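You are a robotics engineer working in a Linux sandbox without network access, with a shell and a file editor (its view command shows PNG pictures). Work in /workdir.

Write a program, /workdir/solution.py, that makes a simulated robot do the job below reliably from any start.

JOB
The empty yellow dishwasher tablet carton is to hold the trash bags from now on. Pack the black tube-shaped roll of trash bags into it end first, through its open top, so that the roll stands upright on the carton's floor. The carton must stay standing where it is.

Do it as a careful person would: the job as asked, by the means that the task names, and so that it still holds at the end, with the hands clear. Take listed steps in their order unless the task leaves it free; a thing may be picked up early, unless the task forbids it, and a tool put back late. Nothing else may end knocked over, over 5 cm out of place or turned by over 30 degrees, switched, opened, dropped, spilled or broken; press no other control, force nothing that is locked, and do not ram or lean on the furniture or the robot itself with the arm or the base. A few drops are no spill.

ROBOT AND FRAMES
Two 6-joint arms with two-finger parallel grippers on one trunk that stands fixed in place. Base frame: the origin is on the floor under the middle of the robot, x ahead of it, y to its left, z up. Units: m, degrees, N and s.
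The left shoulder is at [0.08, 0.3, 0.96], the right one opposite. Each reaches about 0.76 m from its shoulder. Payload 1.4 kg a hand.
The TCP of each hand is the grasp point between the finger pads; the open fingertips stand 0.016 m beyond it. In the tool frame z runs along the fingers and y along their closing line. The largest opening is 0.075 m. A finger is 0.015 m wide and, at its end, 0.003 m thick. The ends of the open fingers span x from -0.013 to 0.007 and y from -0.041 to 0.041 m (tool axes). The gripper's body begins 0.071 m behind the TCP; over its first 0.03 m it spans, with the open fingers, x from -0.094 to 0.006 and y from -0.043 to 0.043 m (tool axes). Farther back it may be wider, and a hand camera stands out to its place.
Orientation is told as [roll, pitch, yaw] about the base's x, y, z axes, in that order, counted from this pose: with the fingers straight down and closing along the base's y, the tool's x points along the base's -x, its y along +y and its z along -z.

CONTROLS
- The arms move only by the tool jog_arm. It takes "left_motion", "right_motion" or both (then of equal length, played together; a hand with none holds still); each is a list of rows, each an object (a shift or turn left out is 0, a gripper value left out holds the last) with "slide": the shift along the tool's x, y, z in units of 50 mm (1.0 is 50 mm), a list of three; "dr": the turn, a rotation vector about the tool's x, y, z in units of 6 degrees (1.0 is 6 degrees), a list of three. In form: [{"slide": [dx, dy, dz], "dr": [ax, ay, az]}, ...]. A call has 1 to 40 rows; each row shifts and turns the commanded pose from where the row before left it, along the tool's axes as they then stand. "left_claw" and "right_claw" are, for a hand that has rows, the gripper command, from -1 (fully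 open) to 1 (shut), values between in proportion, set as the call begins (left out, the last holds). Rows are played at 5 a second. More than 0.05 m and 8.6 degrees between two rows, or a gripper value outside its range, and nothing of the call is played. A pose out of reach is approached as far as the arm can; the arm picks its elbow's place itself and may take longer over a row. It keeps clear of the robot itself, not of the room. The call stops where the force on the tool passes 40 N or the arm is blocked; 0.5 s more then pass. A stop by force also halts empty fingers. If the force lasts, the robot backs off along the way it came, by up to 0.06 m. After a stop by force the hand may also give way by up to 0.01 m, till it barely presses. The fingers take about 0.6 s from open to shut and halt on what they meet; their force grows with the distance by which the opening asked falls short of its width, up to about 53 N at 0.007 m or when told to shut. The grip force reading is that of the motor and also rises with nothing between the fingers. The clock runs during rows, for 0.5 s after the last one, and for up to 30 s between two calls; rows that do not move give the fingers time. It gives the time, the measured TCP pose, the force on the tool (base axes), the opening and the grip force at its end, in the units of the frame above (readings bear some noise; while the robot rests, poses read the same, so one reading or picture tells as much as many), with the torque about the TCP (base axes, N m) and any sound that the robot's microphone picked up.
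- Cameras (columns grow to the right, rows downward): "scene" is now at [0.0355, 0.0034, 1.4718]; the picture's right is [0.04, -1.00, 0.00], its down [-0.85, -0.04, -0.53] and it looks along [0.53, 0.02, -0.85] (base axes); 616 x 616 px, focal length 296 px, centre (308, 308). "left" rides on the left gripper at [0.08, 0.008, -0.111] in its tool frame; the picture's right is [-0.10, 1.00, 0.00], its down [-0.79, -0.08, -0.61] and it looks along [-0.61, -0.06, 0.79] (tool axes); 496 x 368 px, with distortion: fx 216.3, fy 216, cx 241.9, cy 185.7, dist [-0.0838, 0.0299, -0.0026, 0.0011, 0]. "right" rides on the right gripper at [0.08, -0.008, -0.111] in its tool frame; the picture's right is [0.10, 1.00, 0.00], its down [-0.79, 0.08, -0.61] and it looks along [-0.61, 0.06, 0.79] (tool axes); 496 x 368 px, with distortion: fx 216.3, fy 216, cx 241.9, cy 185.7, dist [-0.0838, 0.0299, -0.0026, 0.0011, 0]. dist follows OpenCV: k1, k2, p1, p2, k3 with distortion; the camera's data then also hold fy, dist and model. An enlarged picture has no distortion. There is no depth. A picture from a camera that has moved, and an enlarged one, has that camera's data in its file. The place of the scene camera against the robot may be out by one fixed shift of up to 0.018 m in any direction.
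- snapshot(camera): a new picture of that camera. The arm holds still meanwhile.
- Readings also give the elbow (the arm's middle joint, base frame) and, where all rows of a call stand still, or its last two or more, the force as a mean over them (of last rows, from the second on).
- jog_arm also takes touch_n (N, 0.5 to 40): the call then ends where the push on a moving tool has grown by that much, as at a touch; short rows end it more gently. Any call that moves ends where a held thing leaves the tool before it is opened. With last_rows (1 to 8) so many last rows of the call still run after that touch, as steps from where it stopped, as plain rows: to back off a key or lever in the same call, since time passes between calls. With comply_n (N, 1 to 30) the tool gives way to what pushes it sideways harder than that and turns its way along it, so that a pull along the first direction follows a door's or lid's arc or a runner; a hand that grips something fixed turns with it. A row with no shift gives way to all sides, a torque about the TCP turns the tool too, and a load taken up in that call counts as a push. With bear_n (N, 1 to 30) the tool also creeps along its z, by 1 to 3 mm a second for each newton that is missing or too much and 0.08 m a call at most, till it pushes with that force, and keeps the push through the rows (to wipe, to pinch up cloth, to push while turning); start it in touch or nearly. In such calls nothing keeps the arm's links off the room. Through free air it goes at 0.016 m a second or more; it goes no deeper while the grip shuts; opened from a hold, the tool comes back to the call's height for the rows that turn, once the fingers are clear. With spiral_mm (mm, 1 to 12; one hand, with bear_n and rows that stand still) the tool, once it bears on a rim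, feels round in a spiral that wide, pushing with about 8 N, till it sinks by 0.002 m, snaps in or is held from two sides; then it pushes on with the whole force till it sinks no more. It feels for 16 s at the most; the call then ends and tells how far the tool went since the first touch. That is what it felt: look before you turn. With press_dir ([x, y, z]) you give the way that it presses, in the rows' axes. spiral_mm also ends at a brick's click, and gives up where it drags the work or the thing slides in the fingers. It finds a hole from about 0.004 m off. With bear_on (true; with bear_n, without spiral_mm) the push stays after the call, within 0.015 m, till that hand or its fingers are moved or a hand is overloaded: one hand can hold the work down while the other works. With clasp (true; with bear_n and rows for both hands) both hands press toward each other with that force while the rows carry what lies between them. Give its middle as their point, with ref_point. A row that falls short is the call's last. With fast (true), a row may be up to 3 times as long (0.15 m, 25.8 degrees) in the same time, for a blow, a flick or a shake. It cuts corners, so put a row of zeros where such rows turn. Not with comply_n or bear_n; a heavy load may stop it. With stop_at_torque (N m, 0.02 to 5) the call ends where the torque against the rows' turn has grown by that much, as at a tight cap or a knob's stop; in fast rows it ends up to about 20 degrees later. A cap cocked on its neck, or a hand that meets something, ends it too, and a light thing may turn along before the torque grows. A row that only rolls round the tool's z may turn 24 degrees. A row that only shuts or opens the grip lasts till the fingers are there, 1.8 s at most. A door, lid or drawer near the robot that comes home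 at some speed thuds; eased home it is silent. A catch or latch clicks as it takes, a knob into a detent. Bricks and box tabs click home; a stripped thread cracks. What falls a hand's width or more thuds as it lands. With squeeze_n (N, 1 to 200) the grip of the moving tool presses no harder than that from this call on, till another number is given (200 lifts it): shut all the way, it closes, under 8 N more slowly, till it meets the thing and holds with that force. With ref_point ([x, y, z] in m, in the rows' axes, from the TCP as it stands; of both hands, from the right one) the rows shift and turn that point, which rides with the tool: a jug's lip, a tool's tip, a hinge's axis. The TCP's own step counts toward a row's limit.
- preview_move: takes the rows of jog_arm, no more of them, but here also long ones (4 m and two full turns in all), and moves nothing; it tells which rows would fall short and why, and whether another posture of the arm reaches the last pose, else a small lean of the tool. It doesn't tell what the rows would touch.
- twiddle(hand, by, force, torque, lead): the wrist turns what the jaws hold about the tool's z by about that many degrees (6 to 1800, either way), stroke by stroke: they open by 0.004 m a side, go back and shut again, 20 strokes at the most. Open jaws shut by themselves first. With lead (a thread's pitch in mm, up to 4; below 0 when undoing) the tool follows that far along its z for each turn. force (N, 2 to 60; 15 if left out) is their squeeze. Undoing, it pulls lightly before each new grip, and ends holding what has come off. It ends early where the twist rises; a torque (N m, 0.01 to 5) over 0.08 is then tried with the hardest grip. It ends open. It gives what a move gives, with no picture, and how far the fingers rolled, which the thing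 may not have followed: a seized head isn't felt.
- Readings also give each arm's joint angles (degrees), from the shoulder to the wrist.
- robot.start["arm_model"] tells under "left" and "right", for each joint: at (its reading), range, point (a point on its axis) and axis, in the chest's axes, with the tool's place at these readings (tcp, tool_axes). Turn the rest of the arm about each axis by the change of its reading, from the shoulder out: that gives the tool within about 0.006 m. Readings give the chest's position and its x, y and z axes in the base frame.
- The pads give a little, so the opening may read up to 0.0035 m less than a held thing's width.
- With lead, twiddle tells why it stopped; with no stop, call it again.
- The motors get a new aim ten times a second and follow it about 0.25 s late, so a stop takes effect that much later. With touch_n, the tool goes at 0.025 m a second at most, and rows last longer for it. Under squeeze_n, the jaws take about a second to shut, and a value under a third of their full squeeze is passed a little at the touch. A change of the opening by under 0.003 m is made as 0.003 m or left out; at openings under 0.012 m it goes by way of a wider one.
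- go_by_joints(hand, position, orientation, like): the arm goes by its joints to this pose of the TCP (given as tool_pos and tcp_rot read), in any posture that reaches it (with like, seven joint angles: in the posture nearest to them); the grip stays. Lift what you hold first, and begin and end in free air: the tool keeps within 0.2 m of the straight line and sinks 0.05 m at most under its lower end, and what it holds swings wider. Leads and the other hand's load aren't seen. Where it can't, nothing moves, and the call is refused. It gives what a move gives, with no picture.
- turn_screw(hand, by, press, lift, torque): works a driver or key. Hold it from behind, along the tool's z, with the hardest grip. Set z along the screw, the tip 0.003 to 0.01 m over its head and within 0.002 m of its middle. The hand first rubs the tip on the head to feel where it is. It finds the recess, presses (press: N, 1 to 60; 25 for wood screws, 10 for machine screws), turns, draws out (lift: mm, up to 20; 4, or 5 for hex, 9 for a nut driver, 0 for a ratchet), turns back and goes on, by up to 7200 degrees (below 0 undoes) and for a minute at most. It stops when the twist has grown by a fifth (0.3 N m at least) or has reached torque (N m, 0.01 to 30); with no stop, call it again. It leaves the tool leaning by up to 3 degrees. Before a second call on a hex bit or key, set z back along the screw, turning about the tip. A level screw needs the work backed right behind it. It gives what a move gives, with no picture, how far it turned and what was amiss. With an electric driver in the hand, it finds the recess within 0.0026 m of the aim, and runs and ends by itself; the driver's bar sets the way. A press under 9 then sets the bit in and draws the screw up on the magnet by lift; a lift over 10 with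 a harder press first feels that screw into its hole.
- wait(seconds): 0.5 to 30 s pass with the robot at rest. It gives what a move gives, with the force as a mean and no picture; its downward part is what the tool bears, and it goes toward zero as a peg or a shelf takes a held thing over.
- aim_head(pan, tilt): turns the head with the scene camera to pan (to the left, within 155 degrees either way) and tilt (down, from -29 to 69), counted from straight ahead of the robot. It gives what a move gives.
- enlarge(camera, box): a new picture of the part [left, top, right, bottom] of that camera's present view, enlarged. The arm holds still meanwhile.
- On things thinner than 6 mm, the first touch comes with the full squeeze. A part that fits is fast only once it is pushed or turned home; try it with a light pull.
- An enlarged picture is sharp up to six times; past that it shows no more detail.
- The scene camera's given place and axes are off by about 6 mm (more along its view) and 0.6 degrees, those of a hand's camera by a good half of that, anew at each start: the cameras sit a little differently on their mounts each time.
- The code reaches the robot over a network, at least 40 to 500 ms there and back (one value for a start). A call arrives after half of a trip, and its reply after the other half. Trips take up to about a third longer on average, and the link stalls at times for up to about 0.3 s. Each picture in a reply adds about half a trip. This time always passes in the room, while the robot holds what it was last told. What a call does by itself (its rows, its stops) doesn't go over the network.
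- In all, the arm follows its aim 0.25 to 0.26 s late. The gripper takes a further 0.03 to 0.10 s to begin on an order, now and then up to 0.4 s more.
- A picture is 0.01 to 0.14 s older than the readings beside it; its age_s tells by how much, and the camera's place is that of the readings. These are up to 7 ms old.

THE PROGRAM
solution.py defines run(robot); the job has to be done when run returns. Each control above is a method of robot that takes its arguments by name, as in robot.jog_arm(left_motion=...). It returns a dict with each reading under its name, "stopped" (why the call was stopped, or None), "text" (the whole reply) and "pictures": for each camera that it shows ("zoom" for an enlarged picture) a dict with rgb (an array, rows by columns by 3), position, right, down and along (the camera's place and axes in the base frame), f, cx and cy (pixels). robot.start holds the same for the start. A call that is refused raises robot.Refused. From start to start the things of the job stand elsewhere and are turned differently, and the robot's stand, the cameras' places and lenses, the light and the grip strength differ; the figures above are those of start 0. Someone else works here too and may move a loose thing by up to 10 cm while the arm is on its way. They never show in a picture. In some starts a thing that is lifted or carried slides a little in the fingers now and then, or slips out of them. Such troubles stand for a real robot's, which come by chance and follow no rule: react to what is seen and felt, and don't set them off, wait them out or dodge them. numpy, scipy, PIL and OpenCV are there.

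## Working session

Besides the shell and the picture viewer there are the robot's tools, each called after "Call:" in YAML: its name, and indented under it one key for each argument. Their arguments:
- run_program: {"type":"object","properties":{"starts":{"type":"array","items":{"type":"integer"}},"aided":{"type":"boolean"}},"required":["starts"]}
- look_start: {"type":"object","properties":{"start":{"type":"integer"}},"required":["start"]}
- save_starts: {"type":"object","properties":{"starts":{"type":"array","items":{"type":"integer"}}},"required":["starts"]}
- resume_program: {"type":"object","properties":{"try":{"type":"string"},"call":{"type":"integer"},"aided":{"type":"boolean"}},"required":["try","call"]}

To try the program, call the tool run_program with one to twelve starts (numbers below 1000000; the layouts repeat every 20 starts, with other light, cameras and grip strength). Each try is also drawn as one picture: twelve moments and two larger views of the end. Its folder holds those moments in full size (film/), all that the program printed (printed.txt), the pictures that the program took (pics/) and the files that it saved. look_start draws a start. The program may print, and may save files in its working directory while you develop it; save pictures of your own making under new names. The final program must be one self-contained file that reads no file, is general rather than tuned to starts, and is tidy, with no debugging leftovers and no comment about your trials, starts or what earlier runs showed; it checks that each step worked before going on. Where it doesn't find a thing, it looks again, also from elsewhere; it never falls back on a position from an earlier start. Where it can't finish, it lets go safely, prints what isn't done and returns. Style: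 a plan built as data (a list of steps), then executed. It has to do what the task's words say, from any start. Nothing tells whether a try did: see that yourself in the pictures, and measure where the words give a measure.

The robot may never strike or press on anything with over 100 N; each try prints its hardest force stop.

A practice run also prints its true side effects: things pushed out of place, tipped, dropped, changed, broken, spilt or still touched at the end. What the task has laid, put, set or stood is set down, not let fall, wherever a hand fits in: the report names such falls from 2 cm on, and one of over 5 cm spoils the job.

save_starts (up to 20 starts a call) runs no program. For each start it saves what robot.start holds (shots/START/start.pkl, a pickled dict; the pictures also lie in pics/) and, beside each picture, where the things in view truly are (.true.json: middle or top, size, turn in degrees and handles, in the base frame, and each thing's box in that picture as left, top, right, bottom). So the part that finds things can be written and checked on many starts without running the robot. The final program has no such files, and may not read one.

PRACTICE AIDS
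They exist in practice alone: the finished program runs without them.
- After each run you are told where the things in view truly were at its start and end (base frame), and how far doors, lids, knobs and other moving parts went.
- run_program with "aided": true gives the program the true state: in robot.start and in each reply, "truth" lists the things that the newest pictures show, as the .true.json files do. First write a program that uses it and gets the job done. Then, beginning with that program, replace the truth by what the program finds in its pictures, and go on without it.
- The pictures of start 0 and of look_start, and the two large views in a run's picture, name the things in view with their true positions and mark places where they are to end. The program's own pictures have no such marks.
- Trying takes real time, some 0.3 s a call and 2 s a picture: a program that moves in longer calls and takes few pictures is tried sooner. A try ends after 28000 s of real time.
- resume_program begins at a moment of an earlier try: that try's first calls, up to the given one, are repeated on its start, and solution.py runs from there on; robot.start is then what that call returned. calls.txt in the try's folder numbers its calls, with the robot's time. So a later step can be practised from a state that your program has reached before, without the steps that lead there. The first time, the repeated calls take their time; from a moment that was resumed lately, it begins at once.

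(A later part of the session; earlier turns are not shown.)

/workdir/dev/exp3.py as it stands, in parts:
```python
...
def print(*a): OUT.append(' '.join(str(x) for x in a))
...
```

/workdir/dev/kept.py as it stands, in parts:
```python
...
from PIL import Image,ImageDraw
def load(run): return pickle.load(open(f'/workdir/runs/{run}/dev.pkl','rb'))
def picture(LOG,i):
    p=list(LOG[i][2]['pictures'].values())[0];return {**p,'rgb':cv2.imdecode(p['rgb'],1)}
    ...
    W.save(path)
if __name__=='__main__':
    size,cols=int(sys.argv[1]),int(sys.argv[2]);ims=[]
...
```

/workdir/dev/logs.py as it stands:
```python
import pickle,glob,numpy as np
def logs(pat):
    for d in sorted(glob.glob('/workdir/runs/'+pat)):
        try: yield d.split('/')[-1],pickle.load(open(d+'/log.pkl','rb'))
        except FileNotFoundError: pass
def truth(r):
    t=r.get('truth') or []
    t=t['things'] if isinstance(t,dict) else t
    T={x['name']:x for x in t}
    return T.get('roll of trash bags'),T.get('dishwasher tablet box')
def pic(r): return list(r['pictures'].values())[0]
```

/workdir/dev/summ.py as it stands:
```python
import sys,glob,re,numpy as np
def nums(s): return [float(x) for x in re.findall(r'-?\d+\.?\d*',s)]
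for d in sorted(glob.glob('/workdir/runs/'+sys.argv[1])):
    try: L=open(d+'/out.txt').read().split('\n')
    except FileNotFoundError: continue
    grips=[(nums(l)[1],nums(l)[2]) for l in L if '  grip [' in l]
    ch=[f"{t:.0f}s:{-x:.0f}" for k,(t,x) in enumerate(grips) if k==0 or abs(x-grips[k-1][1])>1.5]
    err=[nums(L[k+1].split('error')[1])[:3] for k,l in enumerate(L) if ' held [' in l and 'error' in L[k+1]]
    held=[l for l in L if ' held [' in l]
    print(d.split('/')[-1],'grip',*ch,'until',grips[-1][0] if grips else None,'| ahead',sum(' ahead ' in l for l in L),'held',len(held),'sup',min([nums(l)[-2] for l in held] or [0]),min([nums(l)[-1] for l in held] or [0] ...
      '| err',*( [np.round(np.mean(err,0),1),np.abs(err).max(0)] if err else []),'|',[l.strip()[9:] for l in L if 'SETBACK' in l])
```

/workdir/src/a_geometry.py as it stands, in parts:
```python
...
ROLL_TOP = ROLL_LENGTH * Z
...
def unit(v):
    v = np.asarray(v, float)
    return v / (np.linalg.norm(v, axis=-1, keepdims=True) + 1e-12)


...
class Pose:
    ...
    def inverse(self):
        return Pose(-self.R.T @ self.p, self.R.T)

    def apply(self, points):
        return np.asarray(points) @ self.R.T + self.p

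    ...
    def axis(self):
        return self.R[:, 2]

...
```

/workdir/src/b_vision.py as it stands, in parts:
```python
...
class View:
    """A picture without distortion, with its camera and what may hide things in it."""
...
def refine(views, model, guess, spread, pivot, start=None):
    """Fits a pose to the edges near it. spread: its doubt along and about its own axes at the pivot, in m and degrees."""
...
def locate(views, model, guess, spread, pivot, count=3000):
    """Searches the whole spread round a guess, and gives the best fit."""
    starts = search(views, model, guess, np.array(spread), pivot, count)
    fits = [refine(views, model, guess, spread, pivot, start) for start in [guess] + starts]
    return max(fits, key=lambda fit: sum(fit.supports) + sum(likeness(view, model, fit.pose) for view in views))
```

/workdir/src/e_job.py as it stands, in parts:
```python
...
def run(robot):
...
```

Call:
run_program:
  starts: [51243,77714,90211,123463,250017,333335,481234,512348,606061,742219,888886,950400]

```text
start 51243: the program ran to its end; ended at 382 s after 227 calls; force stops 0; side effects: none; picture: runs/011_start51243/film.png
truly, at the start (base frame, m): roll of trash bags middle [0.447, 0.099, 1.005], turned -7.0 degrees; tab box top [0.553, -0.061, 0.913], turned 9.0 degrees; dishwasher tablet box middle [0.553, -0.061, 0.997], turned 9.0 degrees; cutlery drawer middle [0.619, -0.147, 0.758], slid to 0.0 (shut 0.0, open 0.42); wide utensil drawer middle [0.615, 0.468, 0.756], slid to 0.0 (shut 0.0, open 0.42); mug middle [0.705, -0.34, 0.957], turned -130.0 degrees; tumbler middle [0.71, -0.135, 0.956], turned -90.0 degrees
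truly, at the end (base frame, m): roll of trash bags middle [0.488, 0.076, 1.005], turned 0.0 degrees; tab box top [0.553, -0.061, 0.913], turned 9.0 degrees; dishwasher tablet box middle [0.553, -0.061, 0.997], turned 9.0 degrees
truly, parts that move: cutlery drawer slides from 0 (shut) to 420 (open) mm: 0 at the start, 0 to 0 on the way, 0 at the end; wide utensil drawer slides from 0 (shut) to 420 (open) mm: 0 at the start, 0 to 0 on the way, 0 at the end
Could not carry the roll over the carton: the carton is out of this hand's reach.
Could not carry the roll over the carton: the carton is out of this hand's reach.
Could not carry the roll over the carton: the carton is out of this hand's reach.
Could not carry the roll over the carton: the carton is out of this hand's reach.
Could not carry the roll over the carton: the carton is out of this hand's reach.
Could not carry the roll over the carton: the carton is out of this hand's reach.
Not done: the roll does not stand in the carton.

start 77714: the program ran to its end; ended at 123 s after 81 calls; force stops 0; side effects: none; picture: runs/011_start77714/film.png
truly, at the start (base frame, m): roll of trash bags middle [0.581, 0.064, 1.005], turned 79.0 degrees; tab box top [0.447, -0.179, 0.913], turned -81.0 degrees; dishwasher tablet box middle [0.447, -0.179, 0.997], turned -81.0 degrees; cutlery drawer middle [0.569, -0.197, 0.758], slid to 0.0 (shut 0.0, open 0.42); wide utensil drawer middle [0.565, 0.418, 0.756], slid to 0.0 (shut 0.0, open 0.42); mug middle [0.655, -0.39, 0.957], turned -130.0 degrees; tumbler middle [0.66, -0.185, 0.956], turned -90.0 degrees; side plate middle [0.713, 0.34, 0.92], turned -90.0 degrees; potato middle [0.685, 0.085, 0.939], turned -70.0 degrees; mug middle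 [0.73, -0.27, 0.957], turned 140.0 degrees; spoon middle [0.705, 0.197, 0.919], turned -10.0 degrees
truly, at the end (base frame, m): roll of trash bags middle [0.446, -0.183, 1.008], turned 71.0 degrees; dishwasher tablet box middle [0.447, -0.179, 0.997], turned -81.0 degrees
truly, parts that move: cutlery drawer slides from 0 (shut) to 420 (open) mm: 0 at the start, 0 to 0 on the way, 0 at the end; wide utensil drawer slides from 0 (shut) to 420 (open) mm: 0 at the start, 0 to 0 on the way, 0 at the end
Done: the roll stands in the carton.

start 90211: the program ran to its end; ended at 87 s after 67 calls; force stops 0; side effects: none; picture: runs/011_start90211/film.png
truly, at the start (base frame, m): roll of trash bags middle [0.573, 0.059, 1.005], turned 115.0 degrees; tab box top [0.417, -0.126, 0.913], turned -73.0 degrees; dishwasher tablet box middle [0.417, -0.126, 0.997], turned -73.0 degrees; cutlery drawer middle [0.569, -0.197, 0.758], slid to 0.0 (shut 0.0, open 0.42); wide utensil drawer middle [0.565, 0.418, 0.756], slid to 0.0 (shut 0.0, open 0.42); mug middle [0.655, -0.39, 0.957], turned -130.0 degrees; tumbler middle [0.66, -0.185, 0.956], turned -90.0 degrees; side plate middle [0.713, 0.34, 0.92], turned -90.0 degrees; mug middle [0.73, -0.27, 0.957], turned 140.0 degrees; potato middle [0.685, 0.085, 0.939], turned -70.0 degrees; spoon middle [0.705, 0.197, 0.919], turned -10.0 degrees
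truly, at the end (base frame, m): roll of trash bags middle [0.411, -0.108, 1.008], turned 87.0 degrees; tab box top [0.417, -0.126, 0.913], turned -73.0 degrees; dishwasher tablet box middle [0.417, -0.126, 0.997], turned -73.0 degrees; mug middle [0.655, -0.39, 0.957], turned -130.0 degrees
truly, parts that move: cutlery drawer slides from 0 (shut) to 420 (open) mm: 0 at the start, 0 to 0 on the way, 0 at the end; wide utensil drawer slides from 0 (shut) to 420 (open) mm: 0 at the start, 0 to 0 on the way, 0 at the end
Done: the roll stands in the carton.

start 123463: the program ran to its end; ended at 109 s after 77 calls; force stops 0; side effects: none; picture: runs/011_start123463/film.png
truly, at the start (base frame, m): roll of trash bags middle [0.447, 0.099, 1.005], turned -7.0 degrees; tab box top [0.553, -0.061, 0.913], turned 9.0 degrees; dishwasher tablet box middle [0.553, -0.061, 0.997], turned 9.0 degrees; cutlery drawer middle [0.619, -0.147, 0.758], slid to 0.0 (shut 0.0, open 0.42); wide utensil drawer middle [0.615, 0.468, 0.756], slid to 0.0 (shut 0.0, open 0.42); mug middle [0.705, -0.34, 0.957], turned -130.0 degrees; tumbler middle [0.71, -0.135, 0.956], turned -90.0 degrees
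truly, at the end (base frame, m): roll of trash bags middle [0.537, -0.064, 1.008], turned -25.0 degrees; tab box top [0.553, -0.061, 0.913], turned 9.0 degrees; dishwasher tablet box middle [0.553, -0.061, 0.997], turned 9.0 degrees
truly, parts that move: cutlery drawer slides from 0 (shut) to 420 (open) mm: 0 at the start, 0 to 0 on the way, 0 at the end; wide utensil drawer slides from 0 (shut) to 420 (open) mm: 0 at the start, 0 to 0 on the way, 0 at the end
Done: the roll stands in the carton.

start 250017: the program ran to its end; ended at 86 s after 64 calls; force stops 0; side effects: none; picture: runs/011_start250017/film.png
truly, at the start (base frame, m): roll of trash bags middle [0.558, 0.214, 1.005], turned 102.0 degrees; tab box top [0.519, -0.053, 0.913], turned 161.0 degrees; dishwasher tablet box middle [0.519, -0.053, 0.997], turned 161.0 degrees; cutlery drawer middle [0.619, -0.097, 0.758], slid to 0.0 (shut 0.0, open 0.42); wide utensil drawer middle [0.615, 0.518, 0.756], slid to 0.0 (shut 0.0, open 0.42); mug middle [0.705, -0.29, 0.957], turned -130.0 degrees; potato middle [0.735, 0.185, 0.939], turned -70.0 degrees
truly, at the end (base frame, m): roll of trash bags middle [0.5, -0.044, 1.008], turned 76.0 degrees; tab box top [0.519, -0.053, 0.913], turned 161.0 degrees; dishwasher tablet box middle [0.519, -0.053, 0.997], turned 161.0 degrees
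truly, parts that move: cutlery drawer slides from 0 (shut) to 420 (open) mm: 0 at the start, 0 to 0 on the way, 0 at the end; wide utensil drawer slides from 0 (shut) to 420 (open) mm: 0 at the start, 0 to 0 on the way, 0 at the end
Done: the roll stands in the carton.

start 333335: the program ran to its end; ended at 83 s after 65 calls; force stops 0; side effects: none; picture: runs/011_start333335/film.png
truly, at the start (base frame, m): roll of trash bags middle [0.518, 0.194, 1.005], turned -94.0 degrees; tab box top [0.505, -0.074, 0.913], turned 120.0 degrees; dishwasher tablet box middle [0.505, -0.074, 0.997], turned 120.0 degrees; cutlery drawer middle [0.569, -0.147, 0.758], slid to 0.0 (shut 0.0, open 0.42); wide utensil drawer middle [0.565, 0.468, 0.756], slid to 0.0 (shut 0.0, open 0.42); mug middle [0.655, -0.34, 0.957], turned -130.0 degrees; tumbler middle [0.66, -0.135, 0.956], turned -90.0 degrees; potato middle [0.685, 0.135, 0.939], turned -70.0 degrees; side plate middle [0.713, 0.39, 0.92], turned -90.0 degrees; spoon middle [0.705, 0.247, 0.919], turned -10.0 degrees; mug middle [0.73, -0.22, 0.957], turned 140.0 degrees
truly, at the end (base frame, m): roll of trash bags middle [0.5, -0.058, 1.008], turned -121.0 degrees; tab box top [0.505, -0.074, 0.913], turned 120.0 degrees; dishwasher tablet box middle [0.505, -0.074, 0.997], turned 120.0 degrees; mug middle [0.655, -0.34, 0.957], turned -130.0 degrees
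truly, parts that move: cutlery drawer slides from 0 (shut) to 420 (open) mm: 0 at the start, 0 to 0 on the way, 0 at the end; wide utensil drawer slides from 0 (shut) to 420 (open) mm: 0 at the start, 0 to 0 on the way, 0 at the end
Done: the roll stands in the carton.

start 481234: the program ran to its end; ended at 106 s after 87 calls; force stops 0; side effects: none; picture: runs/011_start481234/film.png
truly, at the start (base frame, m): roll of trash bags middle [0.581, 0.064, 1.005], turned 79.0 degrees; tab box top [0.447, -0.179, 0.913], turned -81.0 degrees; dishwasher tablet box middle [0.447, -0.179, 0.997], turned -81.0 degrees; cutlery drawer middle [0.569, -0.197, 0.758], slid to 0.0 (shut 0.0, open 0.42); wide utensil drawer middle [0.565, 0.418, 0.756], slid to 0.0 (shut 0.0, open 0.42); mug middle [0.655, -0.39, 0.957], turned -130.0 degrees; tumbler middle [0.66, -0.185, 0.956], turned -90.0 degrees; side plate middle [0.713, 0.34, 0.92], turned -90.0 degrees; potato middle [0.685, 0.085, 0.939], turned -70.0 degrees; mug middle [0.73, -0.27, 0.957], turned 140.0 degrees; spoon middle [0.705, 0.197, 0.919], turned -10.0 degrees
truly, at the end (base frame, m): roll of trash bags middle [0.445, -0.181, 1.008], turned 77.0 degrees; dishwasher tablet box middle [0.447, -0.179, 0.997], turned -81.0 degrees
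truly, parts that move: cutlery drawer slides from 0 (shut) to 420 (open) mm: 0 at the start, 0 to 0 on the way, 0 at the end; wide utensil drawer slides from 0 (shut) to 420 (open) mm: 0 at the start, 0 to 0 on the way, 0 at the end
Done: the roll stands in the carton.

start 512348: the program ran to its end; ended at 83 s after 65 calls; force stops 0; side effects: none; picture: runs/011_start512348/film.png
truly, at the start (base frame, m): roll of trash bags middle [0.491, 0.071, 1.005], turned -49.0 degrees; tab box top [0.507, -0.065, 0.913], turned -177.0 degrees; cutlery drawer middle [0.569, -0.247, 0.758], slid to 0.0 (shut 0.0, open 0.42); wide utensil drawer middle [0.565, 0.368, 0.756], slid to 0.0 (shut 0.0, open 0.42); dishwasher tablet box middle [0.507, -0.065, 0.997], turned -177.0 degrees; tumbler middle [0.66, -0.235, 0.956], turned -90.0 degrees; mug middle [0.655, -0.44, 0.957], turned -130.0 degrees; side plate middle [0.713, 0.29, 0.92], turned -90.0 degrees; mug middle [0.73, -0.32, 0.957], turned 140.0 degrees; carrot top middle [0.7, -0.11, 0.933], turned -90.0 degrees; cucumber end middle [0.675, -0.065, 0.933], turned -90.0 degrees
truly, at the end (base frame, m): roll of trash bags middle [0.498, -0.063, 1.008], turned -65.0 degrees; tab box top [0.507, -0.065, 0.913], turned -177.0 degrees; dishwasher tablet box middle [0.507, -0.065, 0.997], turned -177.0 degrees
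truly, parts that move: cutlery drawer slides from 0 (shut) to 420 (open) mm: 0 at the start, 0 to 0 on the way, 0 at the end; wide utensil drawer slides from 0 (shut) to 420 (open) mm: 0 at the start, 0 to 0 on the way, 0 at the end
Done: the roll stands in the carton.

start 606061: the program ran to its end; ended at 93 s after 66 calls; force stops 0; side effects: none; picture: runs/011_start606061/film.png
truly, at the start (base frame, m): roll of trash bags middle [0.47, 0.281, 1.005], turned -5.0 degrees; dishwasher tablet box middle [0.44, -0.057, 0.997], turned 124.0 degrees; wide utensil drawer middle [0.565, 0.518, 0.756], slid to 0.0 (shut 0.0, open 0.42); cutlery drawer middle [0.569, -0.097, 0.758], slid to 0.0 (shut 0.0, open 0.42); mug middle [0.655, -0.29, 0.957], turned -130.0 degrees; tumbler middle [0.66, -0.085, 0.956], turned -90.0 degrees
truly, at the end (base frame, m): roll of trash bags middle [0.431, -0.041, 1.008], turned -47.0 degrees; tab box top [0.44, -0.057, 0.913], turned 124.0 degrees; dishwasher tablet box middle [0.44, -0.057, 0.997], turned 124.0 degrees
truly, parts that move: wide utensil drawer slides from 0 (shut) to 420 (open) mm: 0 at the start, 0 to 0 on the way, 0 at the end; cutlery drawer slides from 0 (shut) to 420 (open) mm: 0 at the start, 0 to 0 on the way, 0 at the end
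Done: the roll stands in the carton.

start 742219: the program ran to its end; ended at 96 s after 74 calls; force stops 0; side effects: none; picture: runs/011_start742219/film.png
truly, at the start (base frame, m): roll of trash bags middle [0.565, 0.215, 1.005], turned 175.0 degrees; tab box top [0.414, -0.098, 0.913], turned 42.0 degrees; dishwasher tablet box middle [0.414, -0.098, 0.997], turned 42.0 degrees; cutlery drawer middle [0.569, -0.147, 0.758], slid to 0.0 (shut 0.0, open 0.42); wide utensil drawer middle [0.565, 0.468, 0.756], slid to 0.0 (shut 0.0, open 0.42); mug middle [0.655, -0.34, 0.957], turned -130.0 degrees; tumbler middle [0.66, -0.135, 0.956], turned -90.0 degrees; potato middle [0.685, 0.135, 0.939], turned -70.0 degrees; side plate middle [0.713, 0.39, 0.92], turned -90.0 degrees; spoon middle [0.705, 0.247, 0.919], turned -10.0 degrees; mug middle [0.73, -0.22, 0.957], turned 140.0 degrees
truly, at the end (base frame, m): roll of trash bags middle [0.412, -0.099, 1.008], turned 136.0 degrees; dishwasher tablet box middle [0.414, -0.098, 0.997], turned 42.0 degrees
truly, parts that move: cutlery drawer slides from 0 (shut) to 420 (open) mm: 0 at the start, 0 to 0 on the way, 0 at the end; wide utensil drawer slides from 0 (shut) to 420 (open) mm: 0 at the start, 0 to 0 on the way, 0 at the end
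Done: the roll stands in the carton.

start 888886: the program ran to its end; ended at 103 s after 77 calls; force stops 0; side effects: none; picture: runs/011_start888886/film.png
truly, at the start (base frame, m): roll of trash bags middle [0.508, 0.3, 1.005], turned -47.0 degrees; tab box top [0.539, 0.057, 0.913], turned 80.0 degrees; dishwasher tablet box middle [0.539, 0.057, 0.997], turned 80.0 degrees; cutlery drawer middle [0.569, -0.097, 0.758], slid to 0.0 (shut 0.0, open 0.42); mug middle [0.655, -0.29, 0.957], turned -130.0 degrees; wide utensil drawer middle [0.565, 0.518, 0.756], slid to 0.0 (shut 0.0, open 0.42); potato middle [0.685, 0.185, 0.939], turned -70.0 degrees; tumbler middle [0.66, -0.085, 0.956], turned -90.0 degrees; cucumber end middle [0.675, 0.085, 0.933], turned -90.0 degrees; spoon middle [0.705, 0.297, 0.919], turned -10.0 degrees; side plate middle [0.713, 0.44, 0.92], turned -90.0 degrees
truly, at the end (base frame, m): roll of trash bags middle [0.538, 0.063, 1.008], turned -73.0 degrees; tab box top [0.539, 0.057, 0.913], turned 80.0 degrees; dishwasher tablet box middle [0.539, 0.057, 0.997], turned 80.0 degrees
truly, parts that move: cutlery drawer slides from 0 (shut) to 420 (open) mm: 0 at the start, 0 to 0 on the way, 0 at the end; wide utensil drawer slides from 0 (shut) to 420 (open) mm: 0 at the start, 0 to 0 on the way, 0 at the end
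Done: the roll stands in the carton.

start 950400: the program ran to its end; ended at 86 s after 68 calls; force stops 0; side effects: none; picture: runs/011_start950400/film.png
truly, at the start (base frame, m): roll of trash bags middle [0.434, 0.14, 1.005], turned -46.0 degrees; tab box top [0.429, 0.007, 0.913], turned 129.0 degrees; dishwasher tablet box middle [0.429, 0.007, 0.997], turned 129.0 degrees; potato middle [0.635, 0.185, 0.939], turned -70.0 degrees; cucumber end middle [0.625, 0.085, 0.933], turned -90.0 degrees; spoon middle [0.655, 0.297, 0.919], turned -10.0 degrees; side plate middle [0.663, 0.44, 0.92], turned -90.0 degrees; wide utensil drawer middle [0.515, 0.518, 0.756], slid to 0.0 (shut 0.0, open 0.42); mug middle [0.605, -0.29, 0.957], turned -130.0 degrees; plastic board middle [0.68, 0.11, 0.915], turned -90.0 degrees; potato middle [0.71, 0.165, 0.939], turned -20.0 degrees; carrot top middle [0.65, 0.04, 0.933], turned -90.0 degrees
truly, at the end (base frame, m): roll of trash bags middle [0.418, 0.022, 1.008], turned -51.0 degrees; tab box top [0.429, 0.007, 0.913], turned 129.0 degrees; dishwasher tablet box middle [0.429, 0.007, 0.997], turned 129.0 degrees; mug middle [0.605, -0.29, 0.957], turned -130.0 degrees
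truly, parts that move: wide utensil drawer slides from 0 (shut) to 420 (open) mm: 0 at the start, 0 to 0 on the way, 0 at the end; cutlery drawer slides from 0 (shut) to 420 (open) mm: 0 at the start, 0 to 0 on the way, 0 at the end
Done: the roll stands in the carton.
```

```bash
cd /workdir; python dev/summ.py '011*' | cut -c1-130; grep -E 'hand |carton \[|roll \[4|ahead' runs/011_start51243/out.txt | head -24; grep -h ' hand [lr]' runs/011*/out.txt | tr '\n' ';'; grep -h lowest runs/011*/out.txt;  grep -h ' end ' runs/011*/out.txt
```

```text
011_start123463 grip 43s:24 until 85.3 | ahead 5 held 5 sup 0.66 0.67 | err | []
011_start250017 grip 33s:20 until 65.2 | ahead 3 held 4 sup 0.5 0.61 | err | []
011_start333335 grip 29s:19 until 61.9 | ahead 3 held 5 sup 0.54 0.78 | err | []
011_start481234 grip 44s:23 until 85.9 | ahead 5 held 6 sup 0.47 0.8 | err | []
011_start512348 grip 31s:22 36s:29 until 62.0 | ahead 4 held 4 sup 0.52 0.76 | err | []
011_start51243 grip 45s:21 113s:17 173s:21 233s:25 354s:20 367s:15 until 367.4 | ahead 24 held 0 sup 0 0 | err | ["SETBACK carry t
011_start606061 grip 34s:22 until 70.9 | ahead 4 held 4 sup 0.62 0.85 | err | []
011_start742219 grip 30s:20 until 74.1 | ahead 3 held 6 sup 0.59 0.73 | err | []
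011_start77714 grip 56s:20 until 98.9 | ahead 6 held 5 sup 0.44 0.69 | err | []
011_start888886 grip 32s:19 until 80.3 | ahead 3 held 6 sup 0.63 0.67 | err | []
011_start90211 grip 30s:22 66s:26 until 65.9 | ahead 3 held 5 sup 0.57 0.71 | err | []
011_start950400 grip 31s:24 until 65.3 | ahead 4 held 5 sup 0.57 0.77 | err | []
  6  13.2 carton [535.  -53.5 904.9] 0.85 0.92
  8  13.2 roll [434.5 105.3 904.9] 0.73 0.58
  8  13.2 hand left 0.00 0.01
  8  13.2 == bring the hand in front of the roll
 12  20.4 roll [434.5 105.3 904.9] 0.73 0.57
 16  26.1 roll [434.6 105.4 904.7] 0.75 0.57
 18  26.1 ahead [  2.9   3.6 137.3] [16.8 -8.5  7.2] [ 2.9  3.4 -0. ] 0.88 0.70
 20  33.7 ahead [-22.6   2.1  53.4] [-0.4  1.3 -6.4] [-0.5 -1.1 -0. ] 0.92 0.59
 22  37.1 ahead [-17.6   0.9  -3.2] [-1.3  0.6 -3.1] [-0.3 -0.6  0. ] 0.92 0.71
 25  41.2 ahead [-21.1   0.2  -2.1] [ 0.   1.  -0.4] [-0.  -0.2  0. ] 0.94 0.67
 44  76.3 carton [535.  -53.6 910. ] 0.04 0.93
 46  76.3 roll [443.7  99.6 906.1] 0.76 0.59
 46  76.3 hand left -0.00 0.01
 46  76.3 == bring the hand in front of the roll
 50  83.0 roll [443.8  99.6 906. ] 0.73 0.59
 54  88.7 roll [443.8  99.7 906. ] 0.75 0.59
 55  88.7 ahead [ -3.2   4.9 137. ] [17.6 -7.3  7.1] [ 2.8  3.2 -0. ] 0.89 0.69
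 57  95.1 ahead [-22.4   2.1  55.9] [-0.3  0.9 -5.8] [-0.4 -1.  -0. ] 0.93 0.59
 61 101.5 ahead [-18.6  -0.4  -3. ] [-1.1  0.5 -3.5] [-0.3 -0.6  0. ] 0.92 0.70
 63 104.0 ahead [-21.9  -0.5  -2.3] [-0.3  0.   0.1] [ 0.  -0.1  0. ] 0.95 0.68
 81 136.4 carton [535.  -53.6 910. ] 0.01 0.93
 83 136.4 roll [451.8  95.5 904.5] 0.78 0.61
 83 136.4 hand left -0.00 0.01
 83 136.4 == bring the hand in front of the roll
  8  12.3 hand right 0.00 0.02;  8  12.1 hand left 0.00 -0.02;  8  12.0 hand left 0.00 -0.02;  8  12.0 hand right -14.95 0.00;  8  11.8 hand left -0.00 0.01;  8  13.2 hand left 0.00 0.01; 46  76.3 hand left -0.00 0.01; 83 136.4 hand left -0.00 0.01;124 203.0 hand left 0.00 0.01;161 264.0 hand left -0.00 0.01;198 326.2 hand left 0.00 0.01;  8  12.2 hand left 0.00 -0.02;  8  12.2 hand left -0.00 -0.00;  8  12.8 hand right -9.97 0.00;  8  12.1 hand left -0.00 -0.00;  8  11.9 hand left 0.00 -0.02;  8  11.2 hand left -9.95 -0.02; 68  91.1 lowest 15.46 [16.8  0.4 13.6]
 55  70.6 lowest 12.10 [-17.1  -0.1  13. ]
 56  67.4 lowest 11.53 [-16.7  -0.3  10.8]
 78  90.7 lowest 16.11 [ 2.4 -0.4 15.4]
 56  66.8 lowest 21.86 [12.8  0.  22.2]
 57  76.4 lowest 17.32 [-16.9   1.   17.7]
 65  79.6 lowest 13.23 [-0.6 -0.5 12.1]
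 72 104.9 lowest 12.44 [ 2.3 -0.6 13.2]
 68  86.0 lowest 11.76 [-4.8 -0.1 10.5]
 58  71.3 lowest 19.32 [-17.1  -0.9  19.5]
 59  70.3 lowest 16.67 [-17.7  -0.1  18.3]
 75  99.6 end [18.1 -0.9  1.5] [-0.4  0.7] [0.82 0.91] [0.60 0.41]
 62  78.8 end [-20.1   1.5   1.6] [-0.1  0.5] [0.97 0.83] [0.54 0.44]
 63  75.4 end [-12.8   6.1   1.6] [-1.3 -0.7] [0.81 0.88] [0.40 0.42]
 85  97.6 end [ 1.3 -2.2  0.9] [0. 0.] [0.94 0.87] [0.58 0.38]
 63  74.8 end [ 8.1 -3.1  1.3] [0.4 0.1] [0.91 0.75] [0.43 0.35]
 64  84.6 end [-17.3  -0.6   1.2] [-0.4  0.7] [1.00 0.77] [0.48 0.46]
 72  87.9 end [ 0.3 -1.5  1.7] [0.7 0.1] [0.74 0.92] [0.51 0.45]
 79 113.0 end [ 3.3 -2.   1.2] [-0.1 -0.2] [0.74 0.80] [0.60 0.34]
 75  94.3 end [-6.5 -1.2  1.4] [0.2 0. ] [1.00 0.93] [0.68 0.52]
 65  79.6 end [-19.   -0.    0.5] [-0.2 -0.3] [0.91 0.90] [0.51 0.47]
 66  77.6 end [-16.6   0.6   1.5] [-0.4  0.1] [0.69 0.93] [0.50 0.59]
```

```bash
cd /workdir && sed -n '28,50p' runs/011_start512348/out.txt; grep -E 'grip|held' runs/011_start90211/out.txt; python dev/kept.py 400 4 011_start512348:grip 011_start90211:grip; tail -12 runs/011_start512348/calls.txt | cut -c1-150
```

```text
 27  31.1   grip [-21.6   0.2  -2.6] [-0.2  0.4] 0.91
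 27  31.1 == lift the roll
 28  34.8 left move [ 505.6   69.1 1253. ] err [  2.2  -0.6 -32. ] [ 0.1  5.4 -0.3] lag [  0.7   0.2 -25.1] 49.20
 29  36.1 left move [ 503.8   69.7 1285.5] err [ 0.4 -0.   0.5] [-0.3 -0.  -0. ] lag [  1.7  -0.  -24.5] 49.20
 30  36.1   grip [-28.7   0.2  -2.5] [-0.2  0.4] 0.50
 30  36.1 == carry the roll over the carton
 31  36.1   carton moved [-0. -0.  0.] 0.98
 32  38.8 left move [ 502.8  -69.4 1280.4] err [ 1.5 -1.  -0.9] [-0.4 -0.   0.1] lag [  2.3  -1.3 -26. ] 49.20
 32  38.8 == bring the other hand's camera alongside
 33  44.0 right move [ 410.  -188.4 1118.6] err [ 0.  -0.3  1.2] [ 0.1 -0.1  0.6] lag [-1.2 -1.4  2.2] 74.90
 33  44.0 == line the roll up with the opening
 34  44.0   grip [-29.1   0.2  -2.5] [-0.2  0.4] 0.44
 35  44.0   carton moved [-0.3  0.1  0. ] 0.95
 36  44.0   watch [ 9.3 -0.9 -4.4] [-1.2 -0.6 -1.9] 0.87
 36  44.0 held [ 15.    1.3 197.1] [ 3.2 -1.6] surprise [ -2.6  -1.2 -11.7] 1 [0.52 0.82]
 37  47.6 left move [ 502.   -70.2 1265.3] err [ 1.  -1.9  3.4] [ 0.2 -0.2  0.1] lag [  0.7  -2.4 -23.4] 49.20
 38  48.6 left move [ 503.5  -70.2 1259.2] err [ 2.5 -1.9 -6.1] [0.3 0.5 0.1] lag [  3.1  -4.2 -29.5] 49.20
 39  49.6 left move [ 503.5  -70.  1252.4] err [ 2.5 -1.7 -6.8] [ 0.   1.1 -0.1] lag [  5.8  -6.1 -36.2] 49.20
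 40  50.6 left move [ 499.7  -67.4 1256.3] err [-1.3  0.9  0.4] [-0.   0.1 -0.1] lag [  5.1  -5.5 -35.6] 49.20
 41  50.6   grip [-29.1   0.2  -2.5] [-0.2  0.4] 0.48
 42  50.6   carton moved [ 0.1 -0.1  0. ] 0.96
 43  50.6   watch [-0.1 -0.2  0.1] [-0.1 -0.   0.1] 0.88
 43  50.6 held [ 17.5  -1.2 184.9] [-0.1  0.3] surprise [-2.  -0.7  0.3] 1 [0.62 0.91]
 24  29.9   grip [-22.3   0.1  -3.4] [ 0.3 -0.7] 0.84
 27  35.0   grip [-23.5   0.2  -3.4] [ 0.3 -0.7] 0.88
 31  43.8   grip [-23.5   0.2  -3.4] [ 0.3 -0.7] 0.86
 33  43.8 held [-19.9   1.2 199.2] [ 0.3 -0.2] surprise [-0.2  4.6 -5.9] 1 [0.67 0.81]
 38  50.0   grip [-23.5   0.2  -3.4] [ 0.3 -0.7] 0.87
 40  50.0 held [-17.5  -0.1 197.6] [-0.9 -0.5] surprise [-0.4  0.2  0.5] 1 [0.69 0.71]
 43  54.0   grip [-23.5   0.2  -3.4] [ 0.3 -0.7] 0.89
 45  54.0 held [-16.6  -0.9 189. ] [0.2 0.1] surprise [-0.7  0.   0.3] 1 [0.73 0.82]
 47  57.9   grip [-23.6   0.2  -3.4] [ 0.3 -0.7] 0.86
 49  57.9 held [-18.7  -1.5 135.9] [1.6 0.8] surprise [-0.2 -0.1 -0.2] 1 [0.57 0.81]
 51  61.5   grip [-23.6   0.2  -3.4] [ 0.3 -0.7] 0.88
 53  61.5 held [-18.5   0.  105. ] [ 0.  -0.7] surprise [0.5 0.6 0.4] 1 [0.57 0.76]
 55  65.9   grip [-26.3   0.2  -3.4] [ 0.3 -0.7] 0.65
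54 64.1 s jog_arm
55 65.7 s jog_arm
56 66.8 s jog_arm
57 66.9 s enlarge
58 67.0 s enlarge
59 68.9 s jog_arm
60 70.5 s jog_arm
61 74.8 s jog_arm
62 74.9 s enlarge
63 75.1 s enlarge
64 77.5 s wait
65 82.8 s jog_arm
```

View /tmp/a.png

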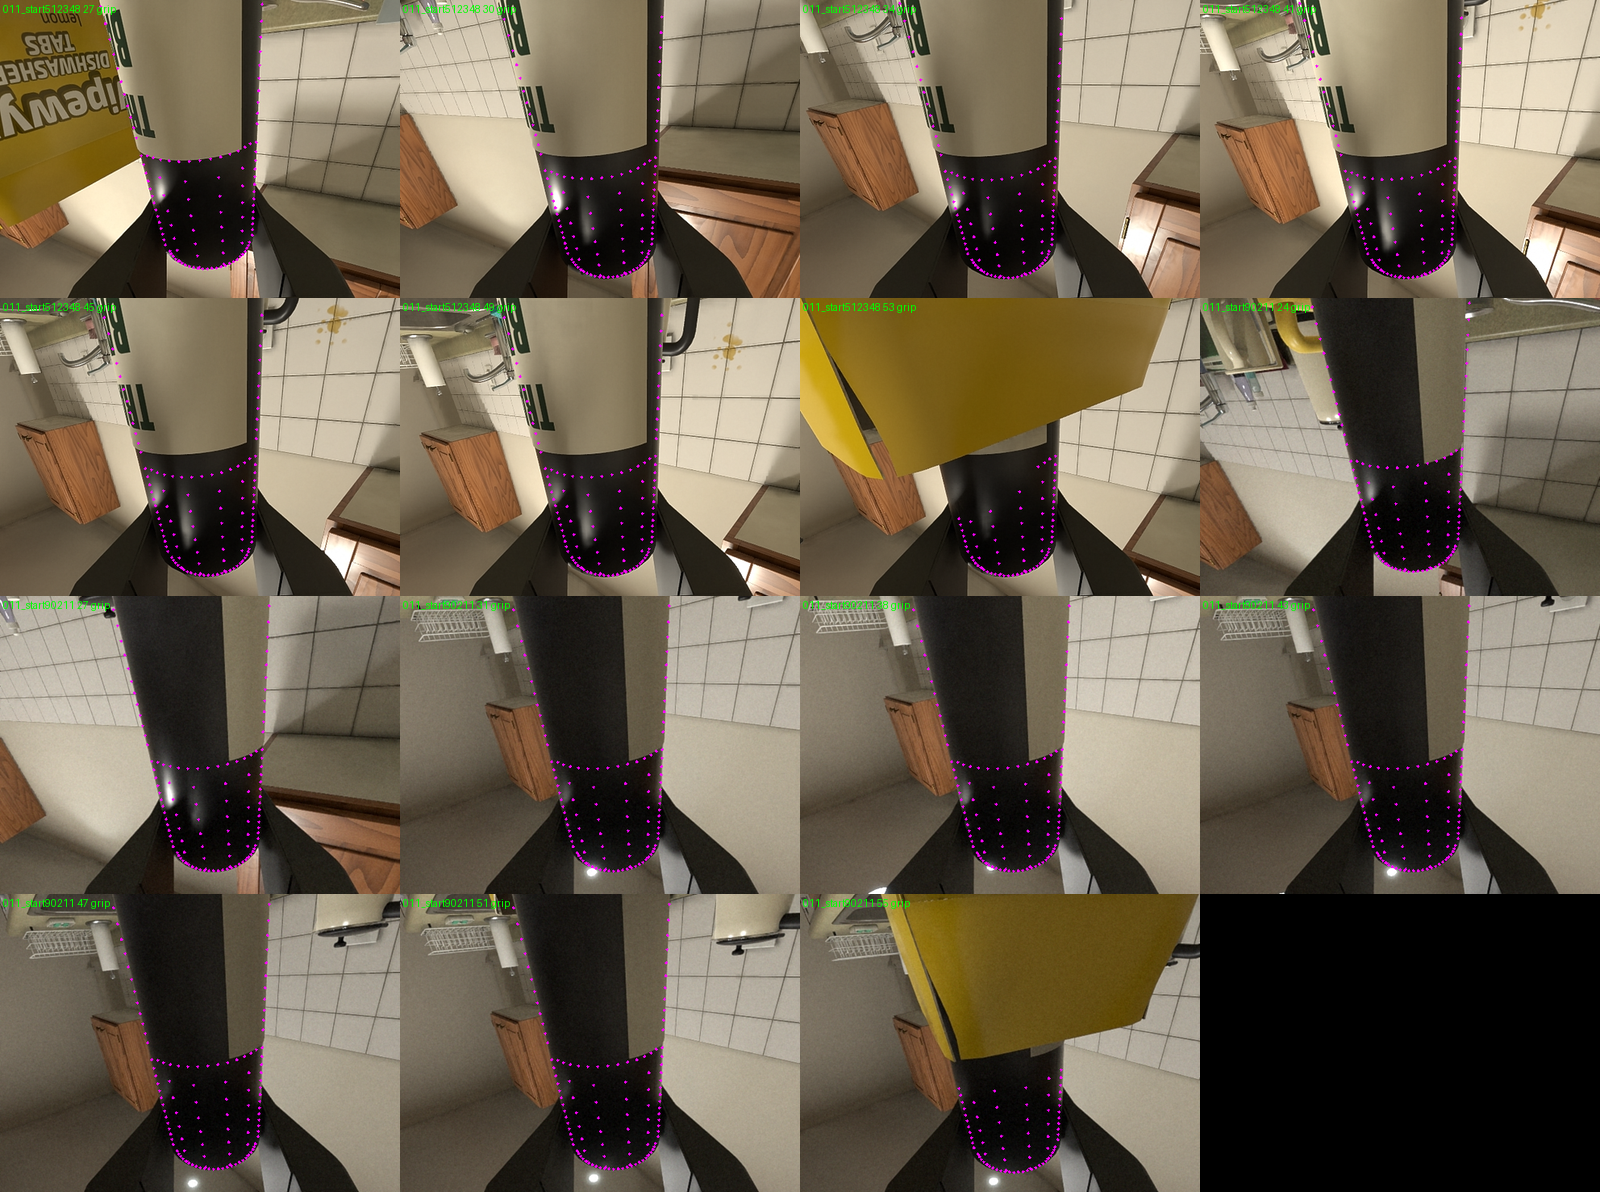

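```bash
cd /workdir/dev && cat > t_grip.py <<'EOF'
from vis import *
import kept,sys,glob,os,time
from multiprocessing import Pool
def one(run):
    LOG,KEPT=kept.load(run);out=[];rel=None
    ks=[k for k in KEPT if k['tag'] in('grip',)]
    for k in ks:
        cam=Pose(*k['cam']);v=View(kept.picture(LOG,k['call']),cam,Pose(*k['carton']))
        side=LOG[k['call']][1]['camera']
        first=any(c[1].get(side+'_claw')==1 for c in LOG[k['call']-1:k['call']])
        if first:
            P=Pose(*k['pose']);d=P.p-cam.p
            x=unit(cam.R[:,2]-(cam.R[:,2]@P.axis)*P.axis);P=Pose(P.p,np.c_[x,np.cross(P.axis,x),P.axis]);rel=rel0=cam.inverse()@P;out.append('|');continue
        G=cam@rel
        f=locate([v],roll_outline,G,SP,ROLL_TOP,1500);same=refine([v],roll_outline,G,[0.0003]*3+[0.1]*3,ROLL_TOP)
        if f.support>max(same.support+0.1,0.45): rel=cam.inverse()@f.pose;tag='*'
        else: tag=''
        g=rel0.inverse()@cam.inverse()@f.pose;d=(g.apply(ROLL_TOP)-ROLL_TOP)*1000
        out.append(f"{tag}({d[0]:.0f},{d[2]:.0f},{np.degrees(g.axis[0]):.0f} {f.support*100:.0f}/{same.support*100:.0f})")
    return run[4:].replace('start','')+' '+' '.join(out)
SP=[0.012,0,0.02,0,2,0]
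if __name__=='__main__':
    runs=[os.path.basename(r) for p in sys.argv[1:] for r in sorted(glob.glob('/workdir/runs/'+p))]
    with Pool(4) as p: print('\n'.join(p.map(one,runs)))
EOF
nproc; time python t_grip.py '006_start46' '009*' '011*' | cut -c1-230
```

```text
2multiprocessing.pool.RemoteTraceback: 
"""
Traceback (most recent call last):
  File "/workdir/dev/t_grip.py", line 8, in one
    cam=Pose(*k['cam']);v=View(kept.picture(LOG,k['call']),cam,Pose(*k['carton']))
                                                               ~~~~^^^^^^^^^^^^^^
TypeError: vis.Pose() argument after * must be an iterable, not NoneType
"""

The above exception was the direct cause of the following exception:

Traceback (most recent call last):
  File "/workdir/dev/t_grip.py", line 24, in <module>
    with Pool(4) as p: print('\n'.join(p.map(one,runs)))
                                       ~~~~~^^^^^^^^^^
TypeError: vis.Pose() argument after * must be an iterable, not NoneType

real	0m44.701s
user	1m17.375s
sys	0m10.068s
```

```bash
cd /workdir/dev && sed -i "s/Pose(\*k\['carton'\]))/k['carton'] and Pose(*k['carton']))/; s/Pool(4)/Pool(2)/" t_grip.py && export OMP_NUM_THREADS=1 && time python t_grip.py '006_start46' '009*' '011*' | cut -c1-230
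```

```text
46 | (1,1,0 91/86) *(1,-9,1 91/47) (1,-9,1 88/91) (1,-9,1 88/91) (1,-9,1 90/91) (1,-9,1 94/92) (-1,-12,2 85/84) (-4,-14,-0 59/55)
400 | (-0,0,-0 95/95) (-1,-1,-0 80/84) (-1,-2,-0 83/85) (-1,-2,-0 83/83) (-1,-2,-0 83/86) (-2,-2,-0 80/79) *(-3,-4,-1 94/84)
402 | *(-1,-6,-0 92/40) (-1,-6,-1 92/90) (-1,-6,-1 92/90) (-1,-6,-1 91/87) (-1,-6,-1 91/89) (-4,-10,-2 93/91)
403 | (0,-0,0 82/81) (0,-0,0 91/88) | (-0,-0,0 72/72) (0,1,-1 69/85) | *(-3,-3,-2 82/64) (-3,-3,-2 79/83) | (-0,-0,0 83/82) (0,-0,0 82/82) | (-4,-1,-2 78/78) (-4,-1,-2 82/81) | (-0,-0,0 80/78) (0,-0,0 84/84)
404 | (-0,0,-0 88/90) (0,-0,0 91/90) (0,-0,0 93/94) (0,-0,0 92/88) (0,-0,0 88/87) (0,-0,0 85/83) (-3,-3,-1 85/86)
405 | (-0,-1,1 82/78) (-4,-4,-2 87/81) (-0,-1,1 80/81) (-4,-4,-2 87/83) (-0,-1,1 80/83) (-0,-1,1 78/81) *(-4,-5,-1 88/78)
406 | (-0,-0,-0 88/83) (0,-0,0 91/90) (1,0,0 93/93) (0,-0,0 93/93) *(0,-5,1 95/48) *(-1,-10,2 93/49)
407 | (-2,-1,-1 78/78) (-3,-2,-2 78/84) (-3,-3,-1 78/78) (-3,-3,-1 77/76) (-3,-3,-1 78/77) (-4,-4,-2 81/81)
409 | (0,0,-0 85/88) (0,0,-0 92/90) (0,0,-0 89/86) (0,0,-0 87/86) (0,0,-0 92/89) (-0,0,-0 92/87) (-1,-0,-0 89/89)
410 | (0,0,-0 89/89) (0,-0,0 89/89) (-0,-0,0 89/89) (-0,-0,0 90/92) (0,-0,0 91/90) (-0,0,0 93/93) (-3,-2,-2 90/88)
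412 | (-2,-0,-0 87/86) (-2,-0,-0 79/86) (-2,-0,-0 81/83) (-2,-0,-0 81/86) (-2,-0,-1 83/86) (-3,-2,0 89/87)
413 | (1,-0,1 93/95) *(1,-13,1 93/49) (1,-13,1 93/93) (1,-13,0 94/95) (1,-13,0 91/94) (1,-13,0 89/94) (1,-13,0 88/90)
418 | (-0,0,-0 88/89) (-1,-0,-0 89/94) (-0,-0,-0 92/95) *(-4,-5,-1 85/56) (-4,-5,-1 83/92) (-4,-6,-1 85/94) *(-3,-11,-1 86/49) (-3,-11,-1 83/93)
123463 | (1,1,-0 91/89) (0,-0,0 85/84) (0,-0,0 83/86) (0,-0,0 86/87) (0,-0,0 86/89) (1,1,-0 88/88) (-3,-4,-1 90/88)
250017 | (-2,-2,-0 81/78) (-3,-3,-1 81/80) (-3,-3,-1 81/78) (-3,-3,-1 82/77) (-3,-3,-1 80/78) (-2,-2,0 88/82)
333335 | (-0,-0,0 87/89) (0,0,0 90/90) (0,0,0 88/88) (0,0,0 92/90) (1,0,0 93/91) (1,0,0 86/89) (-2,-2,-0 80/78)
481234 | *(-4,-5,3 76/64) (-1,-2,2 70/73) (-3,-5,3 75/75) (-3,-4,3 74/76) (-3,-5,3 72/72) (-3,-4,2 72/76) (2,2,-1 61/76) (-8,-9,-2 84/81)
512348 | *(-8,-2,-4 84/43) (-9,-2,-4 76/85) (-9,-2,-4 75/83) (-9,-2,-4 78/84) (-9,-2,-4 81/89) (-9,-3,-5 88/88)
51243 | (-3,-1,-1 75/85) (-3,-1,-1 80/86) | *(-1,-4,0 80/46) (-1,-4,-0 88/88) | (0,-0,0 84/84) (0,-0,0 88/86) | (0,-0,0 87/87) (0,0,0 86/86) | (0,-0,0 87/83) (0,0,0 87/86) | (-0,-0,0 84/83) *(0,-5,0 87/42)
606061 | (0,0,-0 80/77) (-4,-3,-0 81/79) (-4,-3,-0 78/75) (-4,-3,-0 79/75) (-4,-2,-0 80/76) *(-7,-6,-0 86/76)
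742219 | (0,0,0 91/91) (-0,-0,0 92/92) (-0,-0,0 92/92) (-0,-0,0 92/92) (-0,-0,0 95/94) (-0,-0,0 92/92) (-0,-0,0 94/94) (-1,-1,0 92/93)
77714 | (1,1,-0 78/79) (0,0,0 72/70) (0,0,0 74/72) (0,0,0 74/72) (-0,-0,0 73/71) (-0,-0,0 75/73) (1,1,-0 75/75)
888886 | (0,0,-0 90/89) (0,-0,0 95/94) (0,-0,0 86/86) (0,-0,0 91/91) (0,-0,0 91/90) (0,-0,0 88/86) (0,-0,0 91/91) (-1,-1,1 88/88)
90211 | (-2,0,-1 89/88) (-2,0,-1 90/87) (-2,0,-1 87/86) (-2,0,-1 89/87) (-2,0,-1 86/85) (-2,0,-1 89/87) *(-6,-3,-1 87/43)
950400 | (-0,-0,-0 91/91) (0,0,-0 83/87) (0,0,0 81/84) (0,0,-0 82/82) (0,0,-0 84/86) (0,0,-0 76/79) (-3,-4,0 84/80)
real	0m49.039s
user	1m27.662s
sys	0m8.952s
```

```bash
cd /workdir && tail -16 runs/011_start950400/out.txt | cut -c1-100; cat > solution.py <<'EOF'
import numpy as np
S={"slide":[0,0,0]}
def run(robot):
    def z():
        r=robot.snapshot(camera="scene"); t=r["truth"]; t=t["things"] if isinstance(t,dict) else t
        return [(x["centre"],x["tilt"]) for x in t if x["name"].startswith("roll")]
    print(z())
    for n in (8,4,3,2,1.5,1):
        r=robot.jog_arm(left_motion=[S]*3,left_claw=1,squeeze_n=n)
        print(n,r["time_s"],r["left_finger_gap"],r["left_grip_force"],r["left_tool_pos"],r["stopped"],z(),r["text"][-150:] if "sound" in r["text"] else "")
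EOF
```

```text
 54  61.4 held [-19.   -0.6 105.3] [ 0.  -0.2] surprise [0.1 0.6 0.3] 1 [0.98 0.93]
 55  65.3 left move [ 420.5   19.6 1136.1] err [-1.9  0.6  5. ] [ 0.  -0.4  0.2] lag [  0.1  -2.5 -2
 56  65.3   grip [-23.7  -0.2  -3.2] [-0.5  0.2] 0.80
 57  67.9 left move [ 422.3   20.  1109.3] err [-0.1  1.   4.3] [-0.1 -0.7  0.1] lag [ -0.9  -0.7 -2
 58  69.3 left move [ 422.4   19.  1095.3] err [ 0.   0.  -0.7] [ 0.1  0.1 -0. ] lag [ -1.1  -0.6 -2
 59  70.3 left move [ 422.4   19.1 1094.6] err [0.  0.1 1.6] [ 0.2  0.  -0.1] lag [ -1.1  -0.4 -20.7
 59  70.3 lowest 16.67 [-17.7  -0.1  18.3]
 61  70.3 == let go of the roll
 63  74.0 left move [ 425.    18.  1148.2] err [2.  0.3 2.8] [-0.1 -1.1 -0. ] lag [ 1.5 -1.5 -7.1] 7
 64  77.6 left move [ 318.8  296.8 1247. ] err [-1.1 -3.3  7. ] [ 0.1 -0.6  0.2] lag [ 0.6 -3.5 -0.3
 64  77.6 == check that the roll stands in the carton
 65  77.6   carton moved [-0.1 -0.1 -0. ] 0.98
 66  77.6   watch [ 0.2 -0.  -0.2] [ 0. -0.  0.] 0.85
 66  77.6 end [-16.6   0.6   1.5] [-0.4  0.1] [0.69 0.93] [0.50 0.59]
 66  77.6 == clear the hands
 68  85.5 right move [ 321.4 -302.8 1236.6] err [ 1.5 -2.9 -3.4] [ 0.4 -0.2 -0.7] lag [ 0.4 -0.8 -2.
```

Call:
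resume_program:
  try: "011_start950400"
  call: 61
  aided: true

```text
start 950400: the program ran to its end; ended at 79 s after 13 calls; force stops 0; side effects: bin bags is still touched; picture: runs/012_start950400/film.png
truly, at the start (base frame, m): roll of trash bags middle [0.434, 0.14, 1.005], turned -46.0 degrees; tab box top [0.429, 0.007, 0.913], turned 129.0 degrees; dishwasher tablet box middle [0.429, 0.007, 0.997], turned 129.0 degrees; potato middle [0.635, 0.185, 0.939], turned -70.0 degrees; cucumber end middle [0.625, 0.085, 0.933], turned -90.0 degrees; spoon middle [0.655, 0.297, 0.919], turned -10.0 degrees; side plate middle [0.663, 0.44, 0.92], turned -90.0 degrees; wide utensil drawer middle [0.515, 0.518, 0.756], slid to 0.0 (shut 0.0, open 0.42); mug middle [0.605, -0.29, 0.957], turned -130.0 degrees; plastic board middle [0.68, 0.11, 0.915], turned -90.0 degrees; potato middle [0.71, 0.165, 0.939], turned -20.0 degrees; carrot top middle [0.65, 0.04, 0.933], turned -90.0 degrees
truly, at the end (base frame, m): roll of trash bags middle [0.417, 0.022, 1.021], turned -51.0 degrees; tab box top [0.429, 0.007, 0.913], turned 129.0 degrees; dishwasher tablet box middle [0.429, 0.007, 0.997], turned 129.0 degrees; tumbler middle [0.61, -0.085, 0.956], turned -90.0 degrees; cucumber end middle [0.625, 0.085, 0.933], turned -90.0 degrees; carrot top middle [0.65, 0.04, 0.933], turned -90.0 degrees; potato middle [0.635, 0.185, 0.939], turned -70.0 degrees; squeezed lime half middle [0.7, 0.075, 0.932], turned -90.0 degrees; plastic board middle [0.68, 0.11, 0.915], turned -90.0 degrees; potato middle [0.71, 0.165, 0.939], turned -20.0 degrees; mug middle [0.68, -0.17, 0.957], turned 140.0 degrees; scrubbing brush middle [0.745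, -0.069, 0.952], turned 0.0 degrees; cutlery drawer middle [0.519, -0.097, 0.758], slid to 0.0 (shut 0.0, open 0.42); mug middle [0.605, -0.29, 0.957], turned -130.0 degrees; spoon middle [0.655, 0.297, 0.919], turned -10.0 degrees
truly, parts that move: wide utensil drawer slides from 0 (shut) to 420 (open) mm: 0 at the start, 0 to 0 on the way, 0 at the end; cutlery drawer slides from 0 (shut) to 420 (open) mm: 0 at the start, 0 to 0 on the way, 0 at the end
[([0.418, 0.023, 1.023], 1)]
8 72.0 0.0507 10.2 [0.4132, 0.0199, 1.1173] None [([0.417, 0.023, 1.022], 1)] 
4 73.3 0.0507 5.0 [0.4132, 0.0199, 1.1173] None [([0.417, 0.022, 1.022], 2)] 
3 74.7 0.0507 4.8 [0.4132, 0.0199, 1.1172] None [([0.417, 0.022, 1.022], 2)] 
2 76.0 0.0507 4.6 [0.4132, 0.0199, 1.1171] None [([0.417, 0.022, 1.022], 2)] 
1.5 77.3 0.0507 4.6 [0.4132, 0.0199, 1.117] None [([0.417, 0.022, 1.021], 2)] 
1 78.7 0.0507 4.6 [0.4132, 0.0199, 1.1169] None [([0.417, 0.022, 1.021], 2)]
```

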